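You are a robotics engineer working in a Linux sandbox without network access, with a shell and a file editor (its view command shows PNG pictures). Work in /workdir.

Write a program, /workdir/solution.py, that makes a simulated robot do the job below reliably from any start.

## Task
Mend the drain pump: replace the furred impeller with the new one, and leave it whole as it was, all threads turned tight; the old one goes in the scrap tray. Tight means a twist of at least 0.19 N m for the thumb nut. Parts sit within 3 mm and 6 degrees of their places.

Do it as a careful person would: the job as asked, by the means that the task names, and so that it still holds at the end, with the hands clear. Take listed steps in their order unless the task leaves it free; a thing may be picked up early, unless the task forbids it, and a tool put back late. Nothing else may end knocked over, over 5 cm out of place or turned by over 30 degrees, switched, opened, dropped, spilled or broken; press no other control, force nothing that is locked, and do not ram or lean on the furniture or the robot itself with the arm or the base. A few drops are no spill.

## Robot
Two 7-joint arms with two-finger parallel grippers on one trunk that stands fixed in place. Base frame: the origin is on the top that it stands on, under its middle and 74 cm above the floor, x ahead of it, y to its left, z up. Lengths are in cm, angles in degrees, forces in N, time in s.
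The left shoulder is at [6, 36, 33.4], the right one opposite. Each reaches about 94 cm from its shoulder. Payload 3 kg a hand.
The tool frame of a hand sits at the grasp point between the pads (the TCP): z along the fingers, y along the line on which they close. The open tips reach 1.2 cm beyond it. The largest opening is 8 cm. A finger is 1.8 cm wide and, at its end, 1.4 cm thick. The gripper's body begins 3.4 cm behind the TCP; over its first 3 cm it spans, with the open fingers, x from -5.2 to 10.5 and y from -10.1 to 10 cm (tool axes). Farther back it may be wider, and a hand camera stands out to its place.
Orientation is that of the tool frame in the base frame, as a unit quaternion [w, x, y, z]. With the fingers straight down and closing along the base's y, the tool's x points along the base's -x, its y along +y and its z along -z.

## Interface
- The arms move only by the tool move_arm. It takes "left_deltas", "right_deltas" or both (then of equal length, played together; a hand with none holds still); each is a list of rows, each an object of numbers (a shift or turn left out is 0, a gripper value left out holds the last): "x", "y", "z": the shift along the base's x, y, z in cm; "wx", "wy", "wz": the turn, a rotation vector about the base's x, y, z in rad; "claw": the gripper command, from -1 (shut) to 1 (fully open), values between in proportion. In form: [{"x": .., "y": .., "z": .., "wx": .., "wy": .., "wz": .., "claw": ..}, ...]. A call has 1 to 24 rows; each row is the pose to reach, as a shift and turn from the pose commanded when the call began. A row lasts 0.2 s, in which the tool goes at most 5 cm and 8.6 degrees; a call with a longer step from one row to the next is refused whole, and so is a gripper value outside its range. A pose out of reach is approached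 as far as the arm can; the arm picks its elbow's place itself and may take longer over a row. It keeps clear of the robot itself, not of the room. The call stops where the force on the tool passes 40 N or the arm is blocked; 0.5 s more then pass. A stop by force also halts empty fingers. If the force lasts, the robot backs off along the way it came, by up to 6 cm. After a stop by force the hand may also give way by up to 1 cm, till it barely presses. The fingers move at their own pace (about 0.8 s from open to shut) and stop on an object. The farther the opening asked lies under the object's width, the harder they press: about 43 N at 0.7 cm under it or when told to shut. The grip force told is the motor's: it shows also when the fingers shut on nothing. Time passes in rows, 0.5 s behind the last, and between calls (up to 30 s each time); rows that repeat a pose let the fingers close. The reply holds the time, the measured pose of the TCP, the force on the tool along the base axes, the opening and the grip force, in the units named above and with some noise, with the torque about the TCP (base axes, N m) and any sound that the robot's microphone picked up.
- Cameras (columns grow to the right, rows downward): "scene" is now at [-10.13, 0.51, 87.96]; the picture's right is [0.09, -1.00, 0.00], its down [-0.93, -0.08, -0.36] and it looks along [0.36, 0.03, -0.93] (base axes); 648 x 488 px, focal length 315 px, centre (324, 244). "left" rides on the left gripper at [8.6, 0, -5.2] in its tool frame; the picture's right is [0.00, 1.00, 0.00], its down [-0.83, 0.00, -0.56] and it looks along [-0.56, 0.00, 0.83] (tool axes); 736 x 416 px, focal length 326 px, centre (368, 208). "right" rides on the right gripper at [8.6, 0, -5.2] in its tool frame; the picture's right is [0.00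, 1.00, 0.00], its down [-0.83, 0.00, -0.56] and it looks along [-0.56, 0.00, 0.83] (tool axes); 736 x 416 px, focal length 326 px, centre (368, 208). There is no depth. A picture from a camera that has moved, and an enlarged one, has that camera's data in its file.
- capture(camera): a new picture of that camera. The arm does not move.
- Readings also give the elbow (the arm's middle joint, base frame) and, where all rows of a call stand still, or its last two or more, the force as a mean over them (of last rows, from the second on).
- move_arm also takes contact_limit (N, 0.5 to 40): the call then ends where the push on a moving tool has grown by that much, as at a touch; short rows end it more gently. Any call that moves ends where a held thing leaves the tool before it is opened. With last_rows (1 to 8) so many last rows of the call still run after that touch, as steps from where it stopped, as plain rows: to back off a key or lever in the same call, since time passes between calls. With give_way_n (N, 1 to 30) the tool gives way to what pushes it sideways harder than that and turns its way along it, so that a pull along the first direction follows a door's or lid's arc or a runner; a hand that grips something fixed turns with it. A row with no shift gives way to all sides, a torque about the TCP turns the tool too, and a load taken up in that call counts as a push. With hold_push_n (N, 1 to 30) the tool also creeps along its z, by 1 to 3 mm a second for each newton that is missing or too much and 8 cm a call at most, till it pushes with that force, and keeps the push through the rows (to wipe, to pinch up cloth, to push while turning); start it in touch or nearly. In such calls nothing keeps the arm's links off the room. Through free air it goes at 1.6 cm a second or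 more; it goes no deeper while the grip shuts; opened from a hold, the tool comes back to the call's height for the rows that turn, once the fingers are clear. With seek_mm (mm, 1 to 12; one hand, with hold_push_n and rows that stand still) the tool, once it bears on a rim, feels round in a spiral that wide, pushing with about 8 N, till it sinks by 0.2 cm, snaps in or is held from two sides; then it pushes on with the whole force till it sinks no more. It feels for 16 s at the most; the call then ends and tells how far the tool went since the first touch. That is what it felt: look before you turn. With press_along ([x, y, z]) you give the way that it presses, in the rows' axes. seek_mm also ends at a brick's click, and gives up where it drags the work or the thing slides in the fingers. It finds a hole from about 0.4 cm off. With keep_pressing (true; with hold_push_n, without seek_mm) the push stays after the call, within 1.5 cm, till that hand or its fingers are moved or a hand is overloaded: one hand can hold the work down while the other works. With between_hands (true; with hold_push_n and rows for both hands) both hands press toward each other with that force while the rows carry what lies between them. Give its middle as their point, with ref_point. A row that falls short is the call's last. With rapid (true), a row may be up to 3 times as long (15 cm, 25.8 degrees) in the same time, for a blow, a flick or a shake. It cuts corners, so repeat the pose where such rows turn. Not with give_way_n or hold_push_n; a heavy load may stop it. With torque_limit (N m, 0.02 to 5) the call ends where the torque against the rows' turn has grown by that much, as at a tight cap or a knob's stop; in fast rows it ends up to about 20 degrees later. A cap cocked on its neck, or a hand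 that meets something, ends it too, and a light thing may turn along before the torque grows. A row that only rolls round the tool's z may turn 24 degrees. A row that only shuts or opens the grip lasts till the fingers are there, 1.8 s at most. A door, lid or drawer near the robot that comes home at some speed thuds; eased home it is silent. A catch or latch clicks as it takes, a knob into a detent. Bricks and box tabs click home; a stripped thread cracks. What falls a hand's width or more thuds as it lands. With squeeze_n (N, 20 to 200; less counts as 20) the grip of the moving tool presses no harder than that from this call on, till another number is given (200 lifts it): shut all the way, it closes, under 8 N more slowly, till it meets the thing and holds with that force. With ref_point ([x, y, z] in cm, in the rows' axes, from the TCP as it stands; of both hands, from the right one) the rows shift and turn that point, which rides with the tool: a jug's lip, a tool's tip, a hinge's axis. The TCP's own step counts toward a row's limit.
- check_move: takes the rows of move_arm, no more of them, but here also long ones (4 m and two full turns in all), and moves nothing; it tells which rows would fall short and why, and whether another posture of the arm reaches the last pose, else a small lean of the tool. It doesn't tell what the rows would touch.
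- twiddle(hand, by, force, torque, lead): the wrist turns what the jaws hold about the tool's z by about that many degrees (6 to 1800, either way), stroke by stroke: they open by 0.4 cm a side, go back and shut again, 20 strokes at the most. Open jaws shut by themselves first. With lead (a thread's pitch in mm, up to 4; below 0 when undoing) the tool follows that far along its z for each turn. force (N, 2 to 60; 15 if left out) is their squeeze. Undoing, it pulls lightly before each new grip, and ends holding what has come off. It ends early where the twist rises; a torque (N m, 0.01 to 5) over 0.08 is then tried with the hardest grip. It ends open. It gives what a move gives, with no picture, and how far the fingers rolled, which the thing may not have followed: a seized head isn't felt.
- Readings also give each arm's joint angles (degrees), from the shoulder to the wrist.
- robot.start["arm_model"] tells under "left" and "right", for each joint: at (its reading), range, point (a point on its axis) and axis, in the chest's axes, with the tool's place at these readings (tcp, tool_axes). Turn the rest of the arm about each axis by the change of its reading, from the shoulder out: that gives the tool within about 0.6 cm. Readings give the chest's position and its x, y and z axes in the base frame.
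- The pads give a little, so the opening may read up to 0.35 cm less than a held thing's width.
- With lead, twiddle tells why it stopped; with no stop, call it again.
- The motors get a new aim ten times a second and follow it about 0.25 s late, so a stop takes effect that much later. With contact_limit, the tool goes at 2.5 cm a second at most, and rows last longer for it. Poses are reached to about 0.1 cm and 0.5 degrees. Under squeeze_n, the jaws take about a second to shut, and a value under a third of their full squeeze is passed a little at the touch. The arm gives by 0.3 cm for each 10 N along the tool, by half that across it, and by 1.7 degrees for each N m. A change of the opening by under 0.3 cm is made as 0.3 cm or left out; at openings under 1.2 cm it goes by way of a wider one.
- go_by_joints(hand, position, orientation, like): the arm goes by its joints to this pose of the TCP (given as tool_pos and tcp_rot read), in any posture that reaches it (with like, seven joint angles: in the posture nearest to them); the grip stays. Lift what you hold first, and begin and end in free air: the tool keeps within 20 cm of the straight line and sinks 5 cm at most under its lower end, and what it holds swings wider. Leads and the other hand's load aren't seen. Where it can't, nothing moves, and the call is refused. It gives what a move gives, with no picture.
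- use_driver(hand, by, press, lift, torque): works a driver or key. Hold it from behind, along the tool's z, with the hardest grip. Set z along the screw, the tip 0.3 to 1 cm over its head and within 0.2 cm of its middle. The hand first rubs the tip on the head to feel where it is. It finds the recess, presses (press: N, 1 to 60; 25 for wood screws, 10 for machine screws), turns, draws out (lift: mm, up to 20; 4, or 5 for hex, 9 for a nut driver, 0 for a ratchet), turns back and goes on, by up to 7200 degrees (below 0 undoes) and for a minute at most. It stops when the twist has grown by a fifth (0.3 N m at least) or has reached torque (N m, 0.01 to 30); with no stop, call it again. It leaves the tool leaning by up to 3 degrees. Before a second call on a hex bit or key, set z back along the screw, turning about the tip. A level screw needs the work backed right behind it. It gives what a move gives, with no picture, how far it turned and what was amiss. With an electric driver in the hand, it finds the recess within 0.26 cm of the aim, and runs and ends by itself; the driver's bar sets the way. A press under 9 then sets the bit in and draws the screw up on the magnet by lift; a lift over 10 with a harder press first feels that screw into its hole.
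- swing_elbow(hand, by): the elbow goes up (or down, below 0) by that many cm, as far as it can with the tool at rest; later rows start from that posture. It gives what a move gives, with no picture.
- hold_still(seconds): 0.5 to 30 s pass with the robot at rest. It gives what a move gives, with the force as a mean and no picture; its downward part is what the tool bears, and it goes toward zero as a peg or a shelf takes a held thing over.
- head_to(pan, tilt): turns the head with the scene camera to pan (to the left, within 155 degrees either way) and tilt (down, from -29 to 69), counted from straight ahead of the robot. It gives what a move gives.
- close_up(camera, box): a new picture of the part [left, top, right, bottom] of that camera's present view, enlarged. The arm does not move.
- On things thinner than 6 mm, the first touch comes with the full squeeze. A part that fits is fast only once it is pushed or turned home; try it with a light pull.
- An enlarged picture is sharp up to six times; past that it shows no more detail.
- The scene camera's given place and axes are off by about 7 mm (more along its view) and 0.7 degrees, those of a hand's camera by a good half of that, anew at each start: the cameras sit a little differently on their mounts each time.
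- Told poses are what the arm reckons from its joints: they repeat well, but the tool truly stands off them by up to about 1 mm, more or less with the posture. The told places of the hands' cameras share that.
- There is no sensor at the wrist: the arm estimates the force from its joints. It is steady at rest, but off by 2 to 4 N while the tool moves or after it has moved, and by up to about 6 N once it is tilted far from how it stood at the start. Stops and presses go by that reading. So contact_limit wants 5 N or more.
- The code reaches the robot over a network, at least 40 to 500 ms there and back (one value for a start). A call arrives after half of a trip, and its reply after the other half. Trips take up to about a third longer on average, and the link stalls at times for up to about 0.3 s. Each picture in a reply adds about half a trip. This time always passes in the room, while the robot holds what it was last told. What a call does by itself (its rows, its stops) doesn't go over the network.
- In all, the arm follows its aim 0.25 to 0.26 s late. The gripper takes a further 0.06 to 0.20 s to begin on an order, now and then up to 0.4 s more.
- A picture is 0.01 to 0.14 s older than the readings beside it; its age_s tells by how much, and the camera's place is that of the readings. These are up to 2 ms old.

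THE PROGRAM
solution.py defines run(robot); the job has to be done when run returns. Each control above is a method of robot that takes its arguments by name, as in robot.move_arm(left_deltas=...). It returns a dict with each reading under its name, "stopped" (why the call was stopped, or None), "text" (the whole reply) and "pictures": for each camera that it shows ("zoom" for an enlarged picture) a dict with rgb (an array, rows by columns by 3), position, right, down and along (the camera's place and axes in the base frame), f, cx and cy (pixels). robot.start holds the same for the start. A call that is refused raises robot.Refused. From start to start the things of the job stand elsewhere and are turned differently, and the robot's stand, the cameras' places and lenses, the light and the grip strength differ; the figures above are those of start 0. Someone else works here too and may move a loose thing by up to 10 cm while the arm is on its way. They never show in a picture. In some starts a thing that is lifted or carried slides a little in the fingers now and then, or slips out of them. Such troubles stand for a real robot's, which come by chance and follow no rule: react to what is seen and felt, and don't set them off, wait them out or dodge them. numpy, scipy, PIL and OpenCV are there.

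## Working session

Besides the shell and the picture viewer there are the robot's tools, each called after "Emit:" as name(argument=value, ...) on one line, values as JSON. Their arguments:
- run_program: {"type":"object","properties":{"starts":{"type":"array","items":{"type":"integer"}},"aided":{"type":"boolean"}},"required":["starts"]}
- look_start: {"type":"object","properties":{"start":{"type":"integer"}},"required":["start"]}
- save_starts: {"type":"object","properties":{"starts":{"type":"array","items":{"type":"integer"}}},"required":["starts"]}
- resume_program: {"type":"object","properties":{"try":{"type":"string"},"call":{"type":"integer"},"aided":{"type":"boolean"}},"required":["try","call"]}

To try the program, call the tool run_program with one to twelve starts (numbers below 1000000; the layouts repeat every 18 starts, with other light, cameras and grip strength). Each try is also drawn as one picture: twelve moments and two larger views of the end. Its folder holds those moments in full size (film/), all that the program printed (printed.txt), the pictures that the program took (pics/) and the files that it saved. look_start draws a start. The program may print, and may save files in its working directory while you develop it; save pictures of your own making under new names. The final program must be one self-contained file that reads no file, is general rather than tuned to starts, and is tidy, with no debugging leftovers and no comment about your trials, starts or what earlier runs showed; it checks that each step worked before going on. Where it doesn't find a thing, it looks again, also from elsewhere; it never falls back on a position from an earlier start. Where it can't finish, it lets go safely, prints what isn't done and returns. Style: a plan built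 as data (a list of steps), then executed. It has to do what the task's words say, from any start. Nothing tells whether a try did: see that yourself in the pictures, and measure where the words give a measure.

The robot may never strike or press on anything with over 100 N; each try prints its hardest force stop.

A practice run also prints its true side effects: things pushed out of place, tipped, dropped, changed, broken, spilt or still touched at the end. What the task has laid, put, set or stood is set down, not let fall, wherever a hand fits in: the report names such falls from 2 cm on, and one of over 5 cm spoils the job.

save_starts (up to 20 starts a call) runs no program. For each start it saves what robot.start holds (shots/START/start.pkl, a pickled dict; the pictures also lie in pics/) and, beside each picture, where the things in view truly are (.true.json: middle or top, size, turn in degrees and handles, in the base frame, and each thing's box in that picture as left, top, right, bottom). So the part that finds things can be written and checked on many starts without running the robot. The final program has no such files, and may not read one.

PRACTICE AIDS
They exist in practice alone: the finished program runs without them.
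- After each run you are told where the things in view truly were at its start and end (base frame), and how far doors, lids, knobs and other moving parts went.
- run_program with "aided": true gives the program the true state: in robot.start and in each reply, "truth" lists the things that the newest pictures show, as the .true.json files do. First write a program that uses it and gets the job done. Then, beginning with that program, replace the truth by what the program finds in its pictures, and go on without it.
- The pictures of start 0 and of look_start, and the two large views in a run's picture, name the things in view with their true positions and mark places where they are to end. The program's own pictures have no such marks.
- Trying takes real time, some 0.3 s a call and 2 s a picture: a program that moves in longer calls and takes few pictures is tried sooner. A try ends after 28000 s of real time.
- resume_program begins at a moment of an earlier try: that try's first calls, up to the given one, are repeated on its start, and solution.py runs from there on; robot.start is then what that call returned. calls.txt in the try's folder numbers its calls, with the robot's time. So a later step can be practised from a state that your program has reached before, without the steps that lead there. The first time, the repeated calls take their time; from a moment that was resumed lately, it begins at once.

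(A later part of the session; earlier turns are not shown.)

```bash
cd /workdir && cat my/p/e_bench.py
```

```text
# ---------------------------------------------------------------- the bench: what stands where, and where an arm can go

HOVER, CEILING, ELBOW_ROOM, FOREARM_ROOM = 6.0, 46.0, 12.5, 6.5
JOINT_ROOM = (4, 4, 4, 0.4, 4, 4, 4)
BACK_OF_BENCH = [Block((45, 150), (-200, 200), (0, 150))]


def leaning_cost(tools, most=80):
    """The cost of each tool pose for not pointing straight down: infinite where it leans too far or to a side."""
    lean = 180 - tilt_of(tools)
    return np.where((lean > most) | (np.abs(tools[:, 2, 1]) > 0.36), np.inf, lean / 5)


def shunning(tools, failed):
    """The extra cost of tool poses for being like one that has failed."""
    length, angle = apart(tools, failed)
    return np.where((length < 1.5) & (angle < 6), np.inf, 10 * np.exp(-length / 4 - angle / 25))


class Bench:
    def __init__(self, robot):
        self.arms = [Arm(robot, side) for side in ("left", "right")]
        self.pump, self.tray, self.leaflet = make_pump(), make_tray(), make_leaflet()
        self.parts = [make_nut("left nut", STUD_Y), make_nut("right nut", -STUD_Y), make_plate(), make_housing(),
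                      make_impeller("furred impeller", "tan"), make_impeller("new impeller", "blue")]
        self.things = {thing.name: thing for thing in (self.pump, self.tray, self.leaflet, *self.parts)}
        self.worker, self.overviews = None, []

    def bodies(self, *skip):
        """The bodies of all that has been found, without these things and what they carry."""
        found = [thing for thing in self.things.values() if not thing.lost and thing not in skip and thing.carrier not in skip]
        return [(POST + BASES, np.eye(4))] + [thing.body for thing in found]

    def other(self, arm):
        return self.arms[1 - self.arms.index(arm)]

    def carried_by(self, carrier):
        return [part for part in self.parts if part.carrier is carrier]

    # ---- going places

    def effort(self, arm, tools, opening, skip=(), margin=0.2, wary=True, swerving=False):
        """How awkward each tool pose is for an arm: infinite where it is out of reach or too near to something,
        and if wary, also where the arm has failed before. If swerving, the robot is left to keep its forearm off the post."""
        balls, radii, span, bend = arm.posture(tools, opening)
        swing = np.abs(arm.angles(tools)[0] - arm.easy_yaw(tools[:, :3, 3]))
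        cost = (32 - span).clip(0) ** 2 / 10 + (span - 62).clip(0) ** 2 / 8 + (swing / 100) ** 2
        cost[(span < 20) | (span > 70.5) | (swing > WRIST_SWING) | (bend < LEAST_BEND)] = np.inf
        cost[room_below(tools, opening) < 0] = np.inf
        cost += sum(shunning(tools, refused) for refused in arm.refused if wary)
        post, arms = [(POST, np.eye(4))], [(BASES, np.eye(4)), *(self.other(arm).bodies if arm is self.worker else ())]
        things = self.bodies(*skip)[1:] + [(BACK_OF_BENCH, self.pump.T)]
        slim = radii.clip(0, 4.5)
        at_post = np.where(swerving & (radii == FOREARM_RADIUS), -FAR, slim)
        for bodies, sizes, wished, weight in ((things, radii, 3.5, 1), (post, at_post, 8, 1 / 6), (arms, slim, 7, 1)):
            open_ = np.isfinite(cost)
            gaps = (distance(bodies, balls[open_]) - sizes).min(1, initial=FAR)
            cost[open_] += np.where(gaps < margin, np.inf, weight * (wished - gaps).clip(0) ** 2)
        return cost

    def add_effort(self, cost, weight, arm, tools, *details):
        """The costs with the weighted effort of the tool poses added; it is worked out only where they are finite."""
        cost, open_ = cost.copy(), np.isfinite(cost)
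        if open_.any():
            cost[open_] += weight * self.effort(arm, tools[open_], *details)
        return cost

    def effort_to_work(self, arm, tools, part, carrier):
        """The effort of coming down on each tool pose to take or leave a part there; on the pump, only upright."""
        on_pump = carrier is self.pump
        cost, skip = leaning_cost(tools, 4 if on_pump else 80), (part, self.pump) if on_pump else (part,)
        if on_pump and isinstance(part, Nut):
            low, high = self.free_swing(arm, part)
            cost += np.abs(arm.angles(tools)[0] - (low + high) / 2) / 3 + (2000 / (high - low) if high > low else np.inf)
        for rise, weight in ((0, 1), (HOVER / 2, 0.1), (HOVER, 0.1)):
            cost = self.add_effort(cost, weight, arm, raised(tools, rise), part.grip.opening, skip)
        return cost

    def free_swing(self, arm, nut):
        """The ends of the longest run of yaws through which a hand has room to turn on a nut's stud."""
        seat = self.pump.T @ nut.seats[0]
        yaws = arm.easy_yaw(seat[:3, 3]) + np.arange(-150, 151, 5)
        tools = np.array([nut.tool(yaw, seat) for yaw in yaws])
        free = np.isfinite(self.effort(arm, tools, nut.grip.opening, (nut, self.pump), margin=1.0))
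        runs = [list(run) for is_free, run in itertools.groupby(range(len(yaws)), free.__getitem__) if is_free]
        longest = max(runs, key=len, default=[0])
        return yaws[longest[0]], yaws[longest[-1]]

    def first_cramped(self, arm, postures):
        """The index of the first posture in which the elbow or the forearm lacks room; their number if none.
        Where a joint comes to its end, the robot swings the elbow round, so it may be anywhere."""
        joints, (low, high) = np.array([arm.joints, *postures]), np.transpose(arm.model["range"])
        limbs, back = np.array([arm.limbs(angles) for angles in joints]), [(BACK_OF_BENCH, self.pump.T)]
        elbow = distance(back, limbs[:, :2]).min(1)
        to_end = np.minimum(joints - low, high - joints) / JOINT_ROOM
        elbow[(to_end < np.minimum(1, to_end[0] - 0.25)).any(1)] = distance(back, arm.shoulder) - UPPER_ARM
        now, *slack = np.minimum(elbow - ELBOW_ROOM, distance(self.bodies(arm)[1:], limbs[:, 2:]).min(1) - FOREARM_ROOM)
        return next((k for k, spare in enumerate(slack) if spare < min(0, now - 0.1)), len(postures))

    def first_barred(self, arm, poses):
        """The index of the first pose that the arm can't follow; their number if none."""
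        return min(arm.first_short(poses), self.first_cramped(arm, arm.joints_along(poses, arm.joints)))

    def raise_elbow(self, arm):
        """Bring the elbow back up once it has wandered far round, if it has room there."""
        if abs(arm.joints[2]) > 40:
            swing = arm.elbow_swing((0, 0, 1))
            if self.first_cramped(arm, swing) == len(swing):
                arm.repose("swing_elbow", by=20)

    def free_elbow(self, arm, ways):
        """Swing the elbow from the back of the bench, as far as it takes to give it room on one of the ways.
        Gives whether it has moved."""
        swing = arm.elbow_swing(-self.pump.T[:3, 0])
        for steps, way in itertools.product(range(0, len(swing), 2), ways):
            postures = swing[:steps] + arm.joints_along(way, swing[steps])
            if self.first_cramped(arm, postures) == len(postures):
                for joints in swing[1:steps + 1]:
                    arm.take_posture(joints)
                break
        return np.linalg.norm(arm.joints - swing[0]) > SWING_STEP

    def clear_ways(self, arm, goal, opening, step_out, swerving):
        """Ways to a pose in free air that keep the hand and its load off all things, the lowest first."""
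        start, load = pose((step_out, 0, 0)) @ arm.aim, self.carried_by(arm)
        lead_in = stretch(arm.aim, start) if step_out else []
        for floor, swing in itertools.product(np.arange(min(start[2, 3], goal[2, 3]), CEILING + 3, 3), (False, True)):
            first, last = (raised(T, max(0, min(floor, CEILING) - T[2, 3])) for T in (start, goal))
            across = arm.crossing(first, last, swing)
            tools = np.array(lead_in + across)
            if (np.isfinite(self.effort(arm, tools, opening, load, margin=1.2, wary=False, swerving=swerving)).all()
                    and all(distance(self.bodies(part), apply_all(tools @ part.offset, part.hull)).min() > 1.8 for part in load)):
                yield lead_in + stretch(start, first) + across + stretch(last, goal)

    def travel(self, arm, goal, opening=None, onward=()):
        """Go to a pose, where there is a way and the arm can go onward; if need be by first stepping out from the trunk,
        with the forearm swerving round the post, or by freeing a cornered elbow. An empty hand opens as asked on the way."""
        barred_early = []
        for step_out, swerving in ((0, False), (12, False), (0, True)):
            for way in itertools.islice(self.clear_ways(arm, goal, max(arm.width, opening or 0), step_out, swerving), 6):
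                whole = [*way, *onward]
                barred = self.first_barred(arm, whole)
                if barred == len(whole):
                    arm.move(way, opening)
                    return True
                if barred >= len(way) - 2:
                    return False
                if barred < len(way) / 2:
                    barred_early.append(whole)
        return self.free_elbow(arm, barred_early) and self.travel(arm, goal, opening, onward)

    def go_over_easiest(self, arm, tools, cost, opening=None, rise=HOVER):
        """Go to rise above the cheapest tool pose that the arm can come down on from there; gives its index, or None."""
        self.raise_elbow(arm)
        for _ in range(40):
            if not np.isfinite(cost).any():
                return None
            best = cost.argmin()
            over = raised(tools[best], rise)
            if self.travel(arm, over, opening, stretch(over, tools[best], 2)):
                return best
            arm.refused.append(tools[best])
            cost = cost + shunning(tools, tools[best])
        return None

    def overview_pose(self, arm, turn):
        return pose((30, 20 * arm.sign, CEILING), pointing_down(-turn * arm.sign, 18))

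    def park(self, arm):
        """Swing an arm out to its own side, or else back to where it overlooked the bench."""
        asides = [arm.shoulder * (1, 1, 0) + rot("z", turn * arm.sign) @ (44, 0, 38) for turn in (60, 90)]
        places = [pose(aside, pointing_down(arm.easy_yaw(aside))) for aside in asides] + [self.overview_pose(arm, 90)]
        self.raise_elbow(arm)
        if not any(self.travel(arm, place) for place in places):
            raise Trouble(f"the {arm.side} arm can't get out of the way")

    def put_to_work(self, arm):
        if arm is not self.worker:
            self.park(self.other(arm))
            self.worker = arm
        if not arm.calibrated:
            self.calibrate(arm)

    # ---- looking

    def view_of(self, arm, point, away, wish, earlier=()):
        """A picture with this point in its middle, if possible from so far away, near the wished yaw, and unlike earlier ones."""
        choices = lattice(range(0, 360, 15), (-15, 0, 15, 30), (away, away + 12))
        tools = np.array([pose(point, pointing_down(yaw, pitch)) @ pose(-apply(CAMERA_MOUNT, (0, 0, far)))
                          for yaw, pitch, far in choices])
        (yaws, pitches, fars), cams = choices.T, tools @ CAMERA_MOUNT
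        cost = self.effort(arm, tools, WIDE, margin=2) + np.abs(wrapped(yaws - wish)) / 6 + np.abs(pitches) / 10
        cost += 30 * (fars > away) + 10 * (pitches < 0)
        cost += 20 * np.array([hidden(self.bodies()[:1], cam[:3, 3], np.array([point]))[0] for cam in cams])
        cost += sum(40 * np.exp(-(tilt_of(inverse(view.cam) @ cams) / 25) ** 2) for view in earlier)
        cost[tools[:, 2, 3] > CEILING] = np.inf
        return None if self.go_over_easiest(arm, tools, cost, WIDE, rise=0) is None else arm.look()

    def survey(self):
        """Find the leaflet, the pump, the tray and the new impeller from above; look from more sides while one is missing."""
        wanted = {self.leaflet: 1.5, self.pump: 1.0, self.tray: 1.5, self.things["new impeller"]: 0.7}
        arms = sorted(self.arms, key=lambda arm: arm.sign * arm.T[1, 3])
        for arm in arms:
            inward = pose((30, 20 * arm.sign, max(arm.T[2, 3], 35)), arm.T[:3, :3])
            arm.move(stretch(arm.aim, inward), WIDE)
        for turns in ((45, 135, 90), (180, -45, 0)):
            for arm, turn in itertools.product(arms, turns):
                arm.move(arm.crossing(arm.aim, self.overview_pose(arm, turn)))
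                self.overviews.append(arm.look())
            for thing in wanted:
                thing.lost = True
            for thing, step in wanted.items():
                T, score = sweep(thing, self.overviews, self.bodies(), (40, 0, 0), 54, step)
                if score > 0.8:
                    thing.stand(T)
            if not any(thing.lost for thing in wanted):
                break
        for thing in wanted:
            if thing.lost and thing is not self.leaflet:
                raise Trouble(f"the {thing.name} is nowhere to be seen")
        if self.pump.T[:2, 0] @ self.pump.T[:2, 3] < 0:
            self.pump.stand(self.pump.T @ upright(yaw=180))
        for part in self.parts[:-1]:
            part.stand(self.pump.T @ part.seats[0], self.pump)

    def calibrate(self, arm):
        """Learn how the arm's camera sits on the hand, and where the pump is, from its finger pads and three views."""
        pump, easy = self.pump, arm.easy_yaw(self.pump.T[:3, 3])
        middle = apply(pump.T, (0, 0, 8))
        views = [self.view_of(arm, middle, away, easy + turn) for away, turn in ((30, 0), (21, -75), (21, 75))]
        views = [view for view in views if view]
        if len(views) < 2:
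            raise Trouble(f"the {arm.side} hand can't look at the pump")

        def pad_terms(fix):
            return [(view, pad_edges(arm.width), lambda x, view=view: (view.mount @ fix @ nudge(x[:6]), view.tool), [])
                    for view in views]

        def pump_terms(fix, T):
            pieces = [(pump.shapes, np.eye(4))] + [(part.shapes, part.offset) for part in self.carried_by(pump)]
            return [(view, shapes,
                     lambda x, view=view, offset=offset: (view.mount @ fix @ nudge(x[:6]), T @ upright(*x[6:]) @ offset),
                     [(other, T @ place) for other, place in pieces if other is not shapes] + self.bodies(pump))
                    for view in views for shapes, offset in pieces]

        x, _ = best_fit(pad_terms(np.eye(4)), (0.3, 0.3, 0.5, 0.01, 0.01, 0.01), 40, 0.9)
        fix, guesses = nudge(x[:6]), [upright(*pump.T[:2, 3], 0, yaw_of(pump.T))]
        for view in views:
            view.cam = view.mount @ fix
        if not any(other.calibrated for other in self.arms):
            rough, _ = sweep(pump, views, self.bodies(pump), guesses[0][:3, 3], 3, 0.5)
            guesses = [rough, rough @ upright(yaw=180)]
        spread = (0.15, 0.1, 0.15, 0.5, 0.5, 0.5, 0.3, 0.3, 0.05, 1.5)
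        fits = [(*best_fit(pad_terms(fix) + pump_terms(fix, T), spread, 4, 0.7), T) for T in guesses]
        x, support, T = max(fits, key=lambda found: found[1])
        if support < SEEN:
            raise Trouble(f"the {arm.side} camera's pictures don't match the pump")
        arm.fix, arm.calibrated = fix @ nudge(x[:6]), True
        pump.stand(T @ upright(*x[6:]))

    def refresh_pump(self, view):
        others = self.bodies(self.pump) + [part.body for part in self.carried_by(self.pump)]
        T, support = fit_body([view], *self.pump.body, others, (0.08, 0.08, 0.005, 0.01, 0.01, 0.1))
        if support > SEEN:
            self.pump.stand(T)

    def fit_part(self, view, part, start):
        """The pose near start at which a picture shows a part that is at rest, and the share of its outline found."""
        across, along = part.play if part.carrier is self.pump else (0.2, 0.01)
        spread = (across, across, along, 0.1, 0.1, 4) if part.level else (0.1, 0.1, 0.1, 2, 2, 2)
        return fit_body([view], part.shapes, start, self.bodies(part), spread, tries=6)

    def see_on_pump(self, view, part):
        """Whether the picture shows the part on the pump, about where it is believed to be; notes its exact pose."""
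        self.refresh_pump(view)
        T, support = self.fit_part(view, part, part.T)
        if support > SEEN:
            part.stand(T, self.pump)
        return support > SEEN

    def see_loose(self, view, thing, reach=14):
        """Whether the picture shows a loose thing within reach of where it was last; notes its pose."""
        last, step = thing.T, max(0.3, reach / 70) if thing in self.parts else 0.8
        T, score = sweep(thing, [view], self.bodies(thing, thing.carrier or thing), last[:3, 3], reach, step)
        seen = score > 0.35
        if thing in self.parts:
            yaws = range(0, thing.symmetry, 15) if thing.symmetry < 90 else [0]
            starts = [last] + [T @ upright(yaw=yaw) for yaw in yaws if seen and thing.level]
            T, support = max((self.fit_part(view, thing, start) for start in starts), key=lambda found: found[1])
            seen = support > SEEN
        if seen:
            thing.stand(thing.least_turned(T), thing.carrier)
        return seen

    def lookalikes(self, part):
        """The bodies, not being parts, that have this part's colour."""
        return [(COIL, self.pump.T)] if part.colour == "brass" else []

    def best_lie(self, views, part, starts, dismissed, spread=(0.4, 0.4, 0.4, 8, 8, 8)):
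        """Fit a part from each start, away from its twin and from dismissed places.
        Gives the best credit, for outline, colour, being in sight and resting on something, and that pose."""
        others = self.bodies(part)
        colours = [view.likeness(part.colour) * view.uncovered(self.lookalikes(part)) for view in views]
        taken = dismissed + [other.centre for other in self.parts if other is not part and other.radius == part.radius]

        def tried(start):
            T, support = fit_body(views, part.shapes, start, others, spread)
            hull, centre = apply(T, part.hull), apply(T, part.hull.mean(0))
            inner = centre + 0.7 * (hull - centre)
            pixels = [view.project(inner[view.shows(inner, others)]).astype(int) for view in views]
            shown = np.concatenate([colour[uv[:, 1], uv[:, 0]] for colour, uv in zip(colours, pixels)])
            if len(shown) < len(inner) / 2 or any(np.linalg.norm(centre - place) < 1.5 for place in taken):
                return 0.0, T
            gap = min(hull[:, 2].min(), distance(others, np.vstack([hull, T[:3, 3]])).min())
            doubts = (1 - len(shown) / len(views) / len(inner)) / 4, (0.7 - shown.mean()) / 2, max(-gap - 0.1, gap - 0.7)
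            return support - np.clip(doubts, 0, 0.25).sum(), T
        return max(map(tried, starts), key=lambda pair: pair[0])

    def see_fallen(self, views, part, T, reach, dismissed):
        """How well, and in which pose, pictures from several sides best show the part lying within reach of T."""
        supports, cover = self.bodies(part, self.leaflet)[1:], self.bodies(self.pump, self.tray, part) + self.lookalikes(part)
        middle = apply(T, part.hull.mean(0)) * (1, 1, 0)
        credit, T = self.best_lie(views, part, [T, *(raised(self.pump.T @ part.seats[0], by) for by in (0, 0.8))], dismissed)
        for least, most in ((0, 20), (40, 180)):
            if credit < 0.85:
                starts = scan(part, views, orientations(part, least, most), middle, supports, cover, reach)
                credit, T = self.best_lie(views, part, [T, *starts[:20]], dismissed)
        half = pose((0, 0, part.hull[:, 2].max() / 2))
        flips = [pose(turn=rot("x", angle)) @ inverse(half) for angle in (0, 180)]
        spun = [T @ half @ flip @ upright(yaw=spin) for flip in flips for spin in range(0, part.symmetry, 20)]
        flat = [upright(*(T @ half)[:2, 3], 0, yaw_of(T)) @ half @ flip for flip in flips]
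        credit, T = self.best_lie(views, part, flat, dismissed, (0.4, 0.4, 0.02, 0.1, 0.1, 8))
        return max((credit + 0.04, T), self.best_lie(views, part, spun, dismissed), key=lambda pair: pair[0])

    def note_lie(self, part, T):
        """Note that a part has been found at this pose: on its place on the pump, in the tray or loose."""
        off_seat = (inverse(self.pump.T) @ T)[:3, 3] - part.seats[0, :3, 3]
        in_tray = np.abs(apply(inverse(self.tray.T) @ T, part.hull.mean(0)))
        carrier, floor = (self.tray, TRAY_FLOOR) if np.all(in_tray < (5.9, 4.4, 3)) else (None, 0)
        if tilt_of(T) < 4 and np.hypot(*off_seat[:2]) < 0.3 and -0.3 < off_seat[2] < 1.2:
            part.stand(upright(*T[:3, 3], yaw_of(T)), self.pump)
        elif tilt_of(T) < 5 and T[2, 3] < floor + 0.25:
            part.stand(upright(*T[:2, 3], floor, yaw_of(T)), carrier)
        else:
            part.stand(T, carrier)

    def views_of(self, point, away):
        """Pictures of a point from up to three sides, taken one by one."""
        views = []
        for turn in (0, 115, -115):
            view = self.view_of(self.worker, point, away, self.worker.easy_yaw(point) + turn, views)
            if view:
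                views.append(view)
                yield view

    def search(self, thing):
        """Look for a loose thing from several sides, first at its last place and then around it; look closely at a find."""
        last, dismissed = thing.T, []
        for shift in ((0, 0, 0), *circle(20, 0, 6), *circle(40, 0, 10)):
            guess, views = pose(shift) @ last, []
            for view in self.views_of(np.r_[guess[:2, 3], 3], 29):
                if not thing.lost and self.see_loose(view, thing, reach=40):
                    return
                views.append(view)
            for _ in range(2 if thing in self.parts and len(views) > 1 else 0):
                credit, T = self.see_fallen(views, thing, guess, 15, dismissed)
                if credit < 0.5:
                    break
                centre = apply(T, thing.hull.mean(0))
                close = list(self.views_of(centre, 15 + thing.radius))
                credit, T = self.see_fallen(close if len(close) > 1 else close + views, thing, T, 3, dismissed)
                if credit > 0.65:
                    self.note_lie(thing, thing.least_turned(T))
                    return
                dismissed.append(centre)
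        raise Trouble(f"the {thing.name} can't be found")

    def bareness(self, views, places, radius):
        """For each place, the share of the bench within this radius that the pictures show bare; below 0 if it is taken."""
        points = (places[:, None] + np.vstack([circle(radius, 0, 16), circle(radius / 2, 0, 8), [(0, 0, 0)]])).reshape(-1, 3)
        grey, seen = np.zeros(len(points)), np.zeros(len(points))
        for view in views:
            shown = view.shows(points, self.bodies())
            u, v = view.project(points[shown]).astype(int).T
            grey[shown] += view.likeness("grey")[v, u] > 0.2
            seen += shown
        grey, seen = grey.reshape(len(places), -1), seen.reshape(len(places), -1)
        return np.where((2 * grey < seen).sum(1) > 1, -1, (seen > 0).mean(1))

    def route_costs(self, part, spots):
        """The cost of carrying a part between its seat and each spot: by the length, and more over the pump or by the leaflet."""
        routes = np.linspace((self.pump.T @ part.seats[0])[:3, 3] * (1, 1, 0), spots[..., :3, 3], 15)
        narrow = sum((8 - distance([thing.body], routes)).clip(0) for thing in (self.pump, self.leaflet) if not thing.lost)
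        return np.linalg.norm(routes[-1] - routes[0], axis=-1) * (1 / 4 + narrow.mean(0) / 12)

    def free_spots(self, part):
        """Upright poses on the bare bench before the robot and near the pump, places by yaws, and the part's room in each."""
        offsets = np.arange(-36, 37, 3)
        places = self.pump.T[:3, 3] * (1, 1, 0) + lattice(offsets, offsets, [0])
        places = places[(places[:, 0] > ROBOT_FRONT) & (self.bareness(self.overviews, places, part.radius + 3) > 0.5)]
        spots = np.array([upright(*place, yaw) for place in places for yaw in range(0, 360, 30)]).reshape(-1, 12, 4, 4)
        footprint = np.unique(np.c_[part.hull[:, :2].round(), np.ones(len(part.hull))], axis=0)
        return spots, distance(self.bodies(part), apply_all(spots, footprint)).min(2)
```

```bash
cd /workdir && cat my/p/f_job.py
```

```text
# ---------------------------------------------------------------- handling the parts

FULL_SQUEEZE, NUT_SQUEEZE = 200, 40
BEARING_TWIST, TIGHT_TWIST, PRESS_HOME, PRESS_FIT = 0.29, 0.24, 30, 1.0
LEAST_STROKE, MOST_TURNING, TRIAL_LIFT = 39, 2 * 360 * THREAD_LENGTH / THREAD_PITCH, 0.33
REGRIPS, SHOVE, OPEN_BENCH = 6, 9, 22


def missing(part, complaint):
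    """The trouble of a part that isn't where it was believed to be; it will be searched for."""
    part.lost = True
    return Trouble(f"the {part.name} {complaint}")


def grasp_costs(part):
    """How poor each grasp of the part's present grip is: infinite where the hand would run into the part itself."""
    grip = part.grip
    tools, cost = part.T @ grip.grasps, np.linspace(0, 12, len(grip.grasps)) + 15 * part.grips.index(grip)
    open_ = np.flatnonzero(np.isfinite(leaning_cost(tools)) & (room_below(tools, grip.opening) > 0))
    for rise, opening in ((0, grip.width + 0.3), (0.6, grip.opening), (1.2, grip.opening), (2, grip.opening), (3, grip.opening)):
        middles, radii = hand_balls(opening)
        open_ = open_[(distance([part.body], apply_all(raised(tools[open_], rise), middles)) - radii).min(1) > -0.05]
    cost[np.setdiff1d(range(len(cost)), open_)] = np.inf
    if not part.level:
        rests = np.array([most_upright(part, grasp) for grasp in grip.grasps[open_]]).reshape(-1, 4, 4)
        cost[open_] += tilt_of(rests) / 2 + 8 * apply_all(rests, part.hull)[..., 2].min(1)
    return cost


class Job(Bench):
    """The steps of the job. Each can be taken up again at whatever point it was broken off."""

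    def in_hand(self, part):
        return part.carrier in self.arms

    def check_jaws(self, part):
        if abs(self.worker.width - part.grip.width) > 0.3:
            raise Trouble(f"the jaws don't hold the {part.name}")

    def check_hold(self, view, part):
        """Make sure that the part is still in the hand, and note how it sits there and whether it has slid."""
        self.check_jaws(part)
        across = unit(np.cross((0, 1, 0), apply(part.offset, part.hull.mean(0)) - CAMERA_MOUNT[:3, 3]))

        def shifted(x):
            return nudge(np.r_[x[0] * across + (0, x[1], 0), x[2:]]) @ part.offset
        term = (view, part.shapes, lambda x: (view.cam, view.tool @ shifted(x)), [])
        x, support = best_fit([term], (0.05, 0.03, 0.2, 0.5, 8), 8, 0.82)
        if support > 0.65 and abs(x[0]) < 0.06 and abs(x[3]) < 1.5:
            part.offset = shifted(x)
            return
        part.askew = True
        term = (view, part.shapes, lambda x: (view.cam, view.tool @ nudge(x) @ part.offset), [])
        x, support = best_fit([term], (0.25, 0.03, 0.7, 0.5, 8, 2), 100, 0.85)
        if support > SEEN:
            part.offset = nudge(x) @ part.offset

    # ---- taking

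    def go_over(self, part, goals=None, carrier=None):
        """Bring an open hand over a part, if possible for a grasp that can leave it at one of the goals.
        Gives the grasp, or None."""
        options = []
        for grip in part.grips[:1] if part.carrier is self.pump or goals is not None else part.grips:
            part.grip, grasps = grip, grip.grasps
            own = grasp_costs(part)
            for arm in self.arms:
                cost = own + 25 * (arm is not self.worker)
                open_ = np.isfinite(cost)
                cost[open_] += self.effort_to_work(arm, part.T @ grasps[open_], part, part.carrier)
                open_ = np.isfinite(cost)
                if goals is not None:
                    there = (goals[:, None] @ grasps[open_]).reshape(-1, 4, 4)
                    cost[open_] += self.effort_to_work(arm, there, part, carrier).reshape(len(goals), -1).min(0)
                if np.isfinite(cost).any():
                    options.append((arm, grip, cost))
        for arm, grip, cost in sorted(options, key=lambda option: option[2].min()):
            part.grip = grip
            self.put_to_work(arm)
            best = self.go_over_easiest(arm, part.T @ grip.grasps, cost, grip.opening)
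            if best is not None:
                return grip.grasps[best]
        return None if goals is None else self.go_over(part)

    def shoves(self, arm, part):
        """Pushes with one finger of the open hand that give a part more room: their first and last tool poses, and costs."""
        hull, lengths = apply(part.T, part.hull), np.arange(1, SHOVE + 1)
        hands = np.array([T @ pose((0, side * (WIDE / 2 + 0.7), 0)) for side in (-1, 1)
                          for T in from_above(max(0, hull[:, 2].min()) + 1.4, pitches=range(-75, 76, 15))])
        starts, ways, gains = [], [], []
        for way in circle(1, 0, 16):
            moved = hull + (0, 0, 0.65) + lengths[:, None, None] * way
            gaps = distance(self.bodies(part), moved).min(1)
            off_robot = distance(self.bodies()[:1], moved).min(1)
            room = gaps.clip(0, 8) + off_robot.clip(0, 15) + moved[..., 0].min(1).clip(None, OPEN_BENCH)
            side = np.cross(way, (0, 0, 1))
            along, across = ((hull - part.centre) @ axis for axis in (way, side))
            for off in (0, 0.6 * across.min(), 0.6 * across.max()):
                behind = part.centre * (1, 1, 0) + off * side + (along[np.abs(across - off) < 1.8].min() - 1.6) * way
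                starts.append(pose(behind) @ hands)
                ways.append(way)
                gains.append(np.where(np.minimum.accumulate(gaps) > 0, room + lengths / 2 - 2 * (off != 0), -np.inf))
        starts, ways, gains = np.vstack(starts), np.repeat(ways, len(hands), axis=0), np.repeat(gains, len(hands), axis=0)

        def pushed(length):
            ends = starts.copy()
            ends[:, :3, 3] += np.reshape(length, (-1, 1)) * ways
            return ends
        cost, totals = np.where(np.isfinite(gains[:, 2]), leaning_cost(starts), np.inf), np.full(gains.shape, np.inf)
        for rise in (0, HOVER / 2, HOVER):
            cost = self.add_effort(cost, 0.1, arm, raised(starts, rise), WIDE)
        for length in lengths[2::2]:
            cost = self.add_effort(cost, 0.1, arm, pushed(length), WIDE, [part])
            totals[:, length - 1] = cost - 5 * gains[:, length - 1]
        return starts, pushed(lengths[totals.argmin(1)]), totals.min(1)

    def shove(self, part):
        """Push a part that no hand can close on, and find it again."""
        for arm in sorted(self.arms, key=lambda arm: arm is not self.worker):
            starts, ends, cost = self.shoves(arm, part)
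            if np.isfinite(cost).any():
                self.put_to_work(arm)
                best = self.go_over_easiest(arm, starts, cost, WIDE)
                if best is not None:
                    arm.refused.append(starts[best])
                    if not arm.come_down(starts[best]):
                        arm.feel_to(ends[best], limit=10)
                    arm.feel_to(starts[best], raised(starts[best], HOVER), limit=15)
                    part.lost = True
                    self.search(part)
                    return
        raise missing(part, "is out of the hands' reach")

    def hover_over(self, part, goals, carrier):
        """Bring an open hand over the part where it truly is; gives the grasp."""
        for _ in range(6):
            grasp, arm = self.go_over(part, goals if part.level else None, carrier), self.worker
            if part.carrier is self.pump:
                if grasp is None:
                    raise Trouble(f"no hand can get at the {part.name}")
                if not self.see_on_pump(arm.look(), part):
                    raise missing(part, "isn't seen on the pump")
            elif grasp is None:
                self.shove(part)
            elif not self.see_loose(arm.look(), part):
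                self.search(part)
            if grasp is not None and is_near(raised(part.T @ grasp, HOVER), arm.aim, 0.7, 6):
                return grasp
        raise missing(part, "isn't where it was seen")

    def seize(self, part, goals=None, carrier=None):
        grasp, arm = self.hover_over(part, goals, carrier), self.worker
        if arm.come_down(part.T @ grasp):
            if not is_near(arm.T, part.T @ grasp, 0.3, 3):
                arm.refused.append(part.T @ grasp)
                raise missing(part, "has something in the fingers' way")
            arm.move([raised(arm.T, 0.15)])
        view = arm.look()
        if view.shows(apply(part.T, part.hull), self.bodies(part)).mean() > 0.4:
            T, support = self.fit_part(view, part, part.T)
            if support < SEEN or not is_near(T, part.T, 0.25, 6):
                arm.refused += [] if part.carrier is self.pump else [part.T @ grasp]
                raise missing(part, "isn't between the fingers")
            part.stand(T, part.carrier)
        arm.jaws(SHUT, squeeze_n=FULL_SQUEEZE)
        self.check_jaws(part)

    def lift(self, part):
        """Lift the part that the jaws have closed on, which has centred it between them."""
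        arm = self.worker
        held, clear = inverse(arm.aim) @ part.T, raised(arm.aim, HOVER)
        held[1, 3] = 0
        if arm.feel_to(raised(arm.aim, 2.5), limit=part.pull):
            raise missing(part, "doesn't come free")
        part.carrier, part.offset, part.askew = arm, held, not part.level or part.grip is not part.grips[0]
        arm.move(stretch(arm.aim, clear, 1.5))
        self.check_jaws(part)

    def pick_up(self, part, goals=None, carrier=None):
        if not self.in_hand(part):
            self.seize(part, goals, carrier)
            self.lift(part)

    # ---- leaving

    def bring_over(self, part, places, carrier, extra=0.0):
        """Hold the part over the easiest of these poses on a carrier (None: the bench), having looked at both.
        Gives the tool pose at which it would be there, or None if this hold can't take it to any."""
        arm, extra = self.worker, extra + np.zeros(len(places))

        def tools():
            return (carrier.T if carrier else np.eye(4)) @ places @ inverse(part.offset)

        for _ in range(6):
            if part.askew and carrier is self.pump:
                return None
            cost, open_ = extra.copy(), np.isfinite(extra)
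            cost[open_] += self.effort_to_work(arm, tools()[open_], part, carrier)
            best = self.go_over_easiest(arm, tools(), cost)
            if best is None:
                return None
            view = arm.look()
            self.check_hold(view, part)
            if carrier is self.pump:
                self.refresh_pump(view)
                ready = not part.askew
            elif carrier is self.tray:
                ready = self.see_loose(view, self.tray)
                if not ready:
                    self.search(self.tray)
            else:
                ready = self.bareness([view], places[[best], :3, 3] * (1, 1, 0), part.radius + 1)[0] >= 0
                if not ready:
                    extra[apart(places, places[best])[0] < 2 * part.radius + 1] = np.inf
            if ready and is_near(raised(tools()[best], HOVER), arm.aim, 1.0 if carrier else 2.5, 6):
                return tools()[best]
        raise Trouble(f"the {part.name} can't be brought over its place")

    def lower(self, part, tool, carrier, early=0.0):
        """Lower the held part till it touches, which should be with the tool at this pose or so much higher."""
        arm = self.worker
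        arm.come_down(tool, min(1.0 if part.askew else 0.45, room_below(tool, part.grip.opening)) - early, limit=6)
        self.check_jaws(part)
        if arm.T[2, 3] - tool[2, 3] > early + (0.25 if carrier is self.pump else 1.5):
            part.askew = True
            raise Trouble(f"the {part.name} catches on the way down")

    def let_go(self, part, T, carrier):
        """Open the jaws, draw back, and see how the part has come to rest; on the pump, that has to be on its seat."""
        arm = self.worker
        part.stand(T, carrier)
        arm.jaws(part.grip.opening)
        back = arm.aim @ pose((0, 0, 0 if part.level else -3))
        arm.move(stretch(arm.aim, back, 1.5) + stretch(back, raised(back, HOVER), 1.5))
        if carrier is self.pump:
            if not (self.see_on_pump(arm.look(), part) and is_near(part.seats, part.offset, 0.22, 4).any()):
                raise missing(part, "doesn't sit in its place")
        elif part.askew or not self.see_loose(arm.look(), part, reach=2):
            part.lost = True
            self.search(part)

    def put(self, part, tool, carrier):
        self.lower(part, tool, carrier)
        self.let_go(part, tool @ part.offset, carrier)

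    def set_aside(self, part, goals=None, carrier=None):
        """Leave the held part on the bench near the pump, where a hand that can take it on to the goals reaches it."""
        spots, room = self.free_spots(part)
        cost = np.where(room < 3, np.inf, self.route_costs(part, spots) + (6 - room).clip(0))
        cost += 0.7 * (OPEN_BENCH - distance(self.bodies()[:1], spots[..., :3, 3])).clip(0)
        rest = most_upright(part, inverse(part.offset))
        if tilt_of(rest) > 0:
            cost += 3 * (12 - room).clip(0)
        elif goals is not None:
            grasps = part.grips[0].grasps
            there = (goals[:, None] @ grasps).reshape(-1, 4, 4)
            onward = {arm: self.effort_to_work(arm, there, part, carrier) for arm in self.arms}
            arm = min(onward, key=lambda arm: onward[arm].min() + 10 * (arm is not self.worker))
            again = spots.reshape(-1, 4, 4) @ grasps[onward[arm].argmin() % len(grasps)]
            cost += self.effort_to_work(arm, again, part, None).reshape(cost.shape).min(1, keepdims=True).clip(0, 200)
        tool = self.bring_over(part, spots.reshape(-1, 4, 4) @ rest, None, cost.ravel())
        if tool is None:
            raise Trouble(f"there is no room to put the {part.name} down")
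        self.put(part, tool, None)

    def carry(self, part, places, carrier):
        """Bring the part over one of these poses on a carrier, changing the hold on the bench if need be."""
        for _ in range(REGRIPS):
            self.pick_up(part, carrier.T @ places, carrier)
            tool = self.bring_over(part, places, carrier)
            if tool is not None:
                return tool
            self.set_aside(part, carrier.T @ places, carrier)
        raise Trouble(f"no hold takes the {part.name} to the {carrier.name}")

    # ---- turning nuts

    def stroke_ends(self, nut):
        """The free swing, shortened to what the robot can follow from the tool's present yaw."""
        arm, ends = self.worker, []
        for end in self.free_swing(arm, nut):
            poses = rolling(arm.aim, end - arm.yaw, step=13)
            reached = self.first_barred(arm, poses)
            ends.append(end if reached == len(poses) else arm.yaw + (end - arm.yaw) * max(0, reached - 1) / len(poses))
        if ends[1] - ends[0] < LEAST_STROKE:
            arm.refused.append(arm.aim)
            raise Trouble(f"the hand has no room to turn the {nut.name}")
        return ends

    def turn_nut(self, nut, to_yaw, **options):
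        """One stroke, with the hand following the thread. Gives True where a limit among the options ended it."""
        arm, from_yaw, out = self.worker, self.worker.yaw, nut.thread_left

        def out_at(yaw):
            return np.clip(out + THREAD_PITCH * (yaw - from_yaw) / 360, 0, THREAD_LENGTH)
        stopped = arm.move(rolling(arm.aim, to_yaw - from_yaw, out_at(to_yaw) - out), **options)
        nut.offset = raised(nut.seats[0], out_at(arm.yaw))
        return stopped

    def regrip(self, nut, at_yaw):
        arm = self.worker
        arm.jaws(nut.grip.opening)
        over = raised(nut.tool(arm.yaw), 0.3)
        arm.move([over, *rolling(over, at_yaw - arm.yaw), nut.tool(at_yaw)])
        arm.jaws(SHUT, squeeze_n=NUT_SQUEEZE)
        self.check_jaws(nut)

    def is_threaded(self):
        """Try the nut in the jaws with a light pull; one that is free stays lifted."""
        arm, height = self.worker, self.worker.T[2, 3]
        rest = raised(arm.aim, height - arm.aim[2, 3])
        arm.move([raised(rest, TRIAL_LIFT)] * 2)
        threaded = arm.T[2, 3] - height < 0.4 * TRIAL_LIFT
        if threaded:
            arm.move([rest])
        return threaded

    def holds_twist(self, nut):
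        """Turn on in small steps till the twist reads high, and measure it by what goes when the jaws open."""
        arm = self.worker
        for _ in range(LEAST_STROKE // 3):
            arm.move(rolling(arm.aim, -3) * 2)
            if arm.twist > BEARING_TWIST:
                break
        twist = arm.twist
        arm.move([arm.aim] * 3, nut.grip.opening)
        return twist - arm.twist > TIGHT_TWIST

    def screw_off(self, nut):
        """Turn the nut in the jaws up its stud till it is free."""
        low, high = self.stroke_ends(nut)
        for _ in range(math.ceil(MOST_TURNING / (high - low))):
            self.turn_nut(nut, high)
            if nut.thread_left > THREAD_LENGTH - THREAD_PITCH and not self.is_threaded():
                return
            self.regrip(nut, low)
        raise Trouble(f"the {nut.name} doesn't come off")

    def catch_thread(self, nut, low, high):
        """Turn the nut on the stud's tip under a light push till it holds."""
        arm = self.worker
        for _ in range(1 + math.ceil(720 / (high - low))):
            arm.move([raised(arm.aim, -0.12)], squeeze_n=NUT_SQUEEZE)
            arm.move(rolling(arm.aim, low - arm.yaw), torque_limit=BEARING_TWIST)
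            if self.is_threaded():
                return
            arm.feel_to(raised(arm.aim, -TRIAL_LIFT), step=0.05)
            self.regrip(nut, high)
        raise missing(nut, "doesn't catch its thread")

    def screw_down(self, nut):
        """Turn the nut in the jaws down its stud till it is tight."""
        arm, (low, high) = self.worker, self.stroke_ends(nut)
        self.catch_thread(nut, low, high)
        for _ in range(6 + math.ceil(MOST_TURNING / (high - low))):
            if arm.yaw - low < LEAST_STROKE:
                self.regrip(nut, high)
            from_yaw = arm.yaw
            bears = self.turn_nut(nut, low, torque_limit=BEARING_TWIST)
            if nut.thread_left < 0.01 or bears and (nut.thread_left < 0.12 or from_yaw - arm.yaw < 30):
                self.regrip(nut, max(arm.yaw, low + LEAST_STROKE))
                if self.holds_twist(nut):
                    return
                self.regrip(nut, high)
        raise Trouble(f"the {nut.name} doesn't come tight")

    # ---- the steps

    def get_ready(self):
        if not self.carried_by(self.pump):
            self.survey()
        tools = self.pump.T @ np.array([pose((0, 0, NUT_SEAT), pointing_down(yaw)) for yaw in range(0, 360, 15)])
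        self.put_to_work(min(self.arms, key=lambda arm: self.effort(arm, tools, 4, [self.pump]).clip(0, 30).mean()))

    def take_off(self, part):
        """Take a part off the pump and leave it standing on the bench."""
        for _ in range(REGRIPS):
            self.pick_up(part)
            self.set_aside(part)
            if part.level:
                return
        raise Trouble(f"the {part.name} doesn't stay standing")

    def unscrew(self, nut):
        if nut.carrier is self.pump:
            self.seize(nut)
            self.screw_off(nut)
            self.lift(nut)
        self.take_off(nut)

    def look_at(self, thing):
        self.search(thing)

    def scrap(self, part):
        if part.carrier is self.tray and self.go_over(part) is None:
            return
        places = itertools.product((-2.4, 0, 2.4), (-0.9, 0, 0.9), [TRAY_FLOOR], range(0, 360, 30))
        self.put(part, self.carry(part, np.array([upright(*place) for place in places]), self.tray), self.tray)
        if part.carrier is not self.tray:
            raise Trouble(f"the {part.name} isn't in the tray")

    def press_on(self, part):
        tool = self.carry(part, part.seats, self.pump)
        arm, goal = self.worker, tool @ part.offset
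        self.lower(part, tool, self.pump, early=PRESS_FIT)
        arm.press(PRESS_HOME, PRESS_FIT + 1.4)
        self.let_go(part, raised(goal, max(0, arm.T[2, 3] - tool[2, 3])), self.pump)

    def seat(self, part):
        self.put(part, self.carry(part, part.seats, self.pump), self.pump)

    def screw_on(self, nut):
        if nut.carrier is self.pump:
            self.seize(nut)
        else:
            self.lower(nut, self.carry(nut, nut.seats, self.pump), self.pump, early=THREAD_LENGTH)
            nut.carrier, nut.offset = self.pump, raised(nut.seats[0], THREAD_LENGTH)
        self.screw_down(nut)
        self.let_go(nut, self.pump.T @ nut.seats[0], self.pump)

    def stand_clear(self):
        self.park(self.worker)

    # ---- when something goes wrong

    def recover(self):
        """Note a part that has left the hand, let go of what isn't being carried, and rise clear."""
        arm = self.worker
        if arm is None:
            return
        for part in self.carried_by(arm):
            if arm.width < part.grip.width - 0.3:
                part.stand(upright(*part.T[:2, 3], 0, yaw_of(part.T)))
                part.lost = True
        if not self.carried_by(arm):
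            arm.jaws(np.clip(arm.width + 0.6, 3, WIDE))
        arm.feel_to(raised(arm.aim, np.clip(20 - arm.aim[2, 3], 0.5, HOVER)), limit=15)

    def give_up(self):
        """Put down what the hand holds, if need be right where it is, and move away."""
        arm = self.worker
        if arm is None:
            return
        with contextlib.suppress(Trouble):
            for part in self.carried_by(arm):
                self.set_aside(part)
        with contextlib.suppress(Trouble):
            for part in self.carried_by(arm):
                arm.feel_to(raised(arm.aim, -part.T[2, 3]), step=0.2)
                self.let_go(part, part.T, None)
        with contextlib.suppress(Trouble):
            self.stand_clear()


# ---------------------------------------------------------------- the plan

PLAN = [
    (Job.get_ready,),
    (Job.unscrew, "left nut"),
    (Job.unscrew, "right nut"),
    (Job.take_off, "clamp plate"),
    (Job.take_off, "pump housing"),
    (Job.look_at, "scrap tray"),
    (Job.scrap, "furred impeller"),
    (Job.look_at, "new impeller"),
    (Job.press_on, "new impeller"),
    (Job.seat, "pump housing"),
    (Job.seat, "clamp plate"),
    (Job.screw_on, "left nut"),
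    (Job.screw_on, "right nut"),
    (Job.stand_clear,),
]
ATTEMPTS = 7


def title(step):
    return " ".join([step[0].__name__.replace("_", " "), *step[1:]])


def attempt(job, step):
    """Do one step, taking it up again after trouble; gives whether it is done."""
    action, things = step[0], [job.things[name] for name in step[1:]]
    for arm in job.arms:
        arm.refused.clear()
    for _ in range(ATTEMPTS):
        try:
            for thing in things:
                if thing.lost:
                    job.search(thing)
            action(job, *things)
            return True
        except Trouble as trouble:
            print(f"{title(step)}: {trouble}")
            with contextlib.suppress(Trouble):
                job.recover()
    return False


def run(robot):
    job = Job(robot)
    for done, step in enumerate(PLAN):
        if not attempt(job, step):
            job.give_up()
            print("Not done:", ", ".join(map(title, PLAN[done:])))
            return
    print("The pump is mended.")
```

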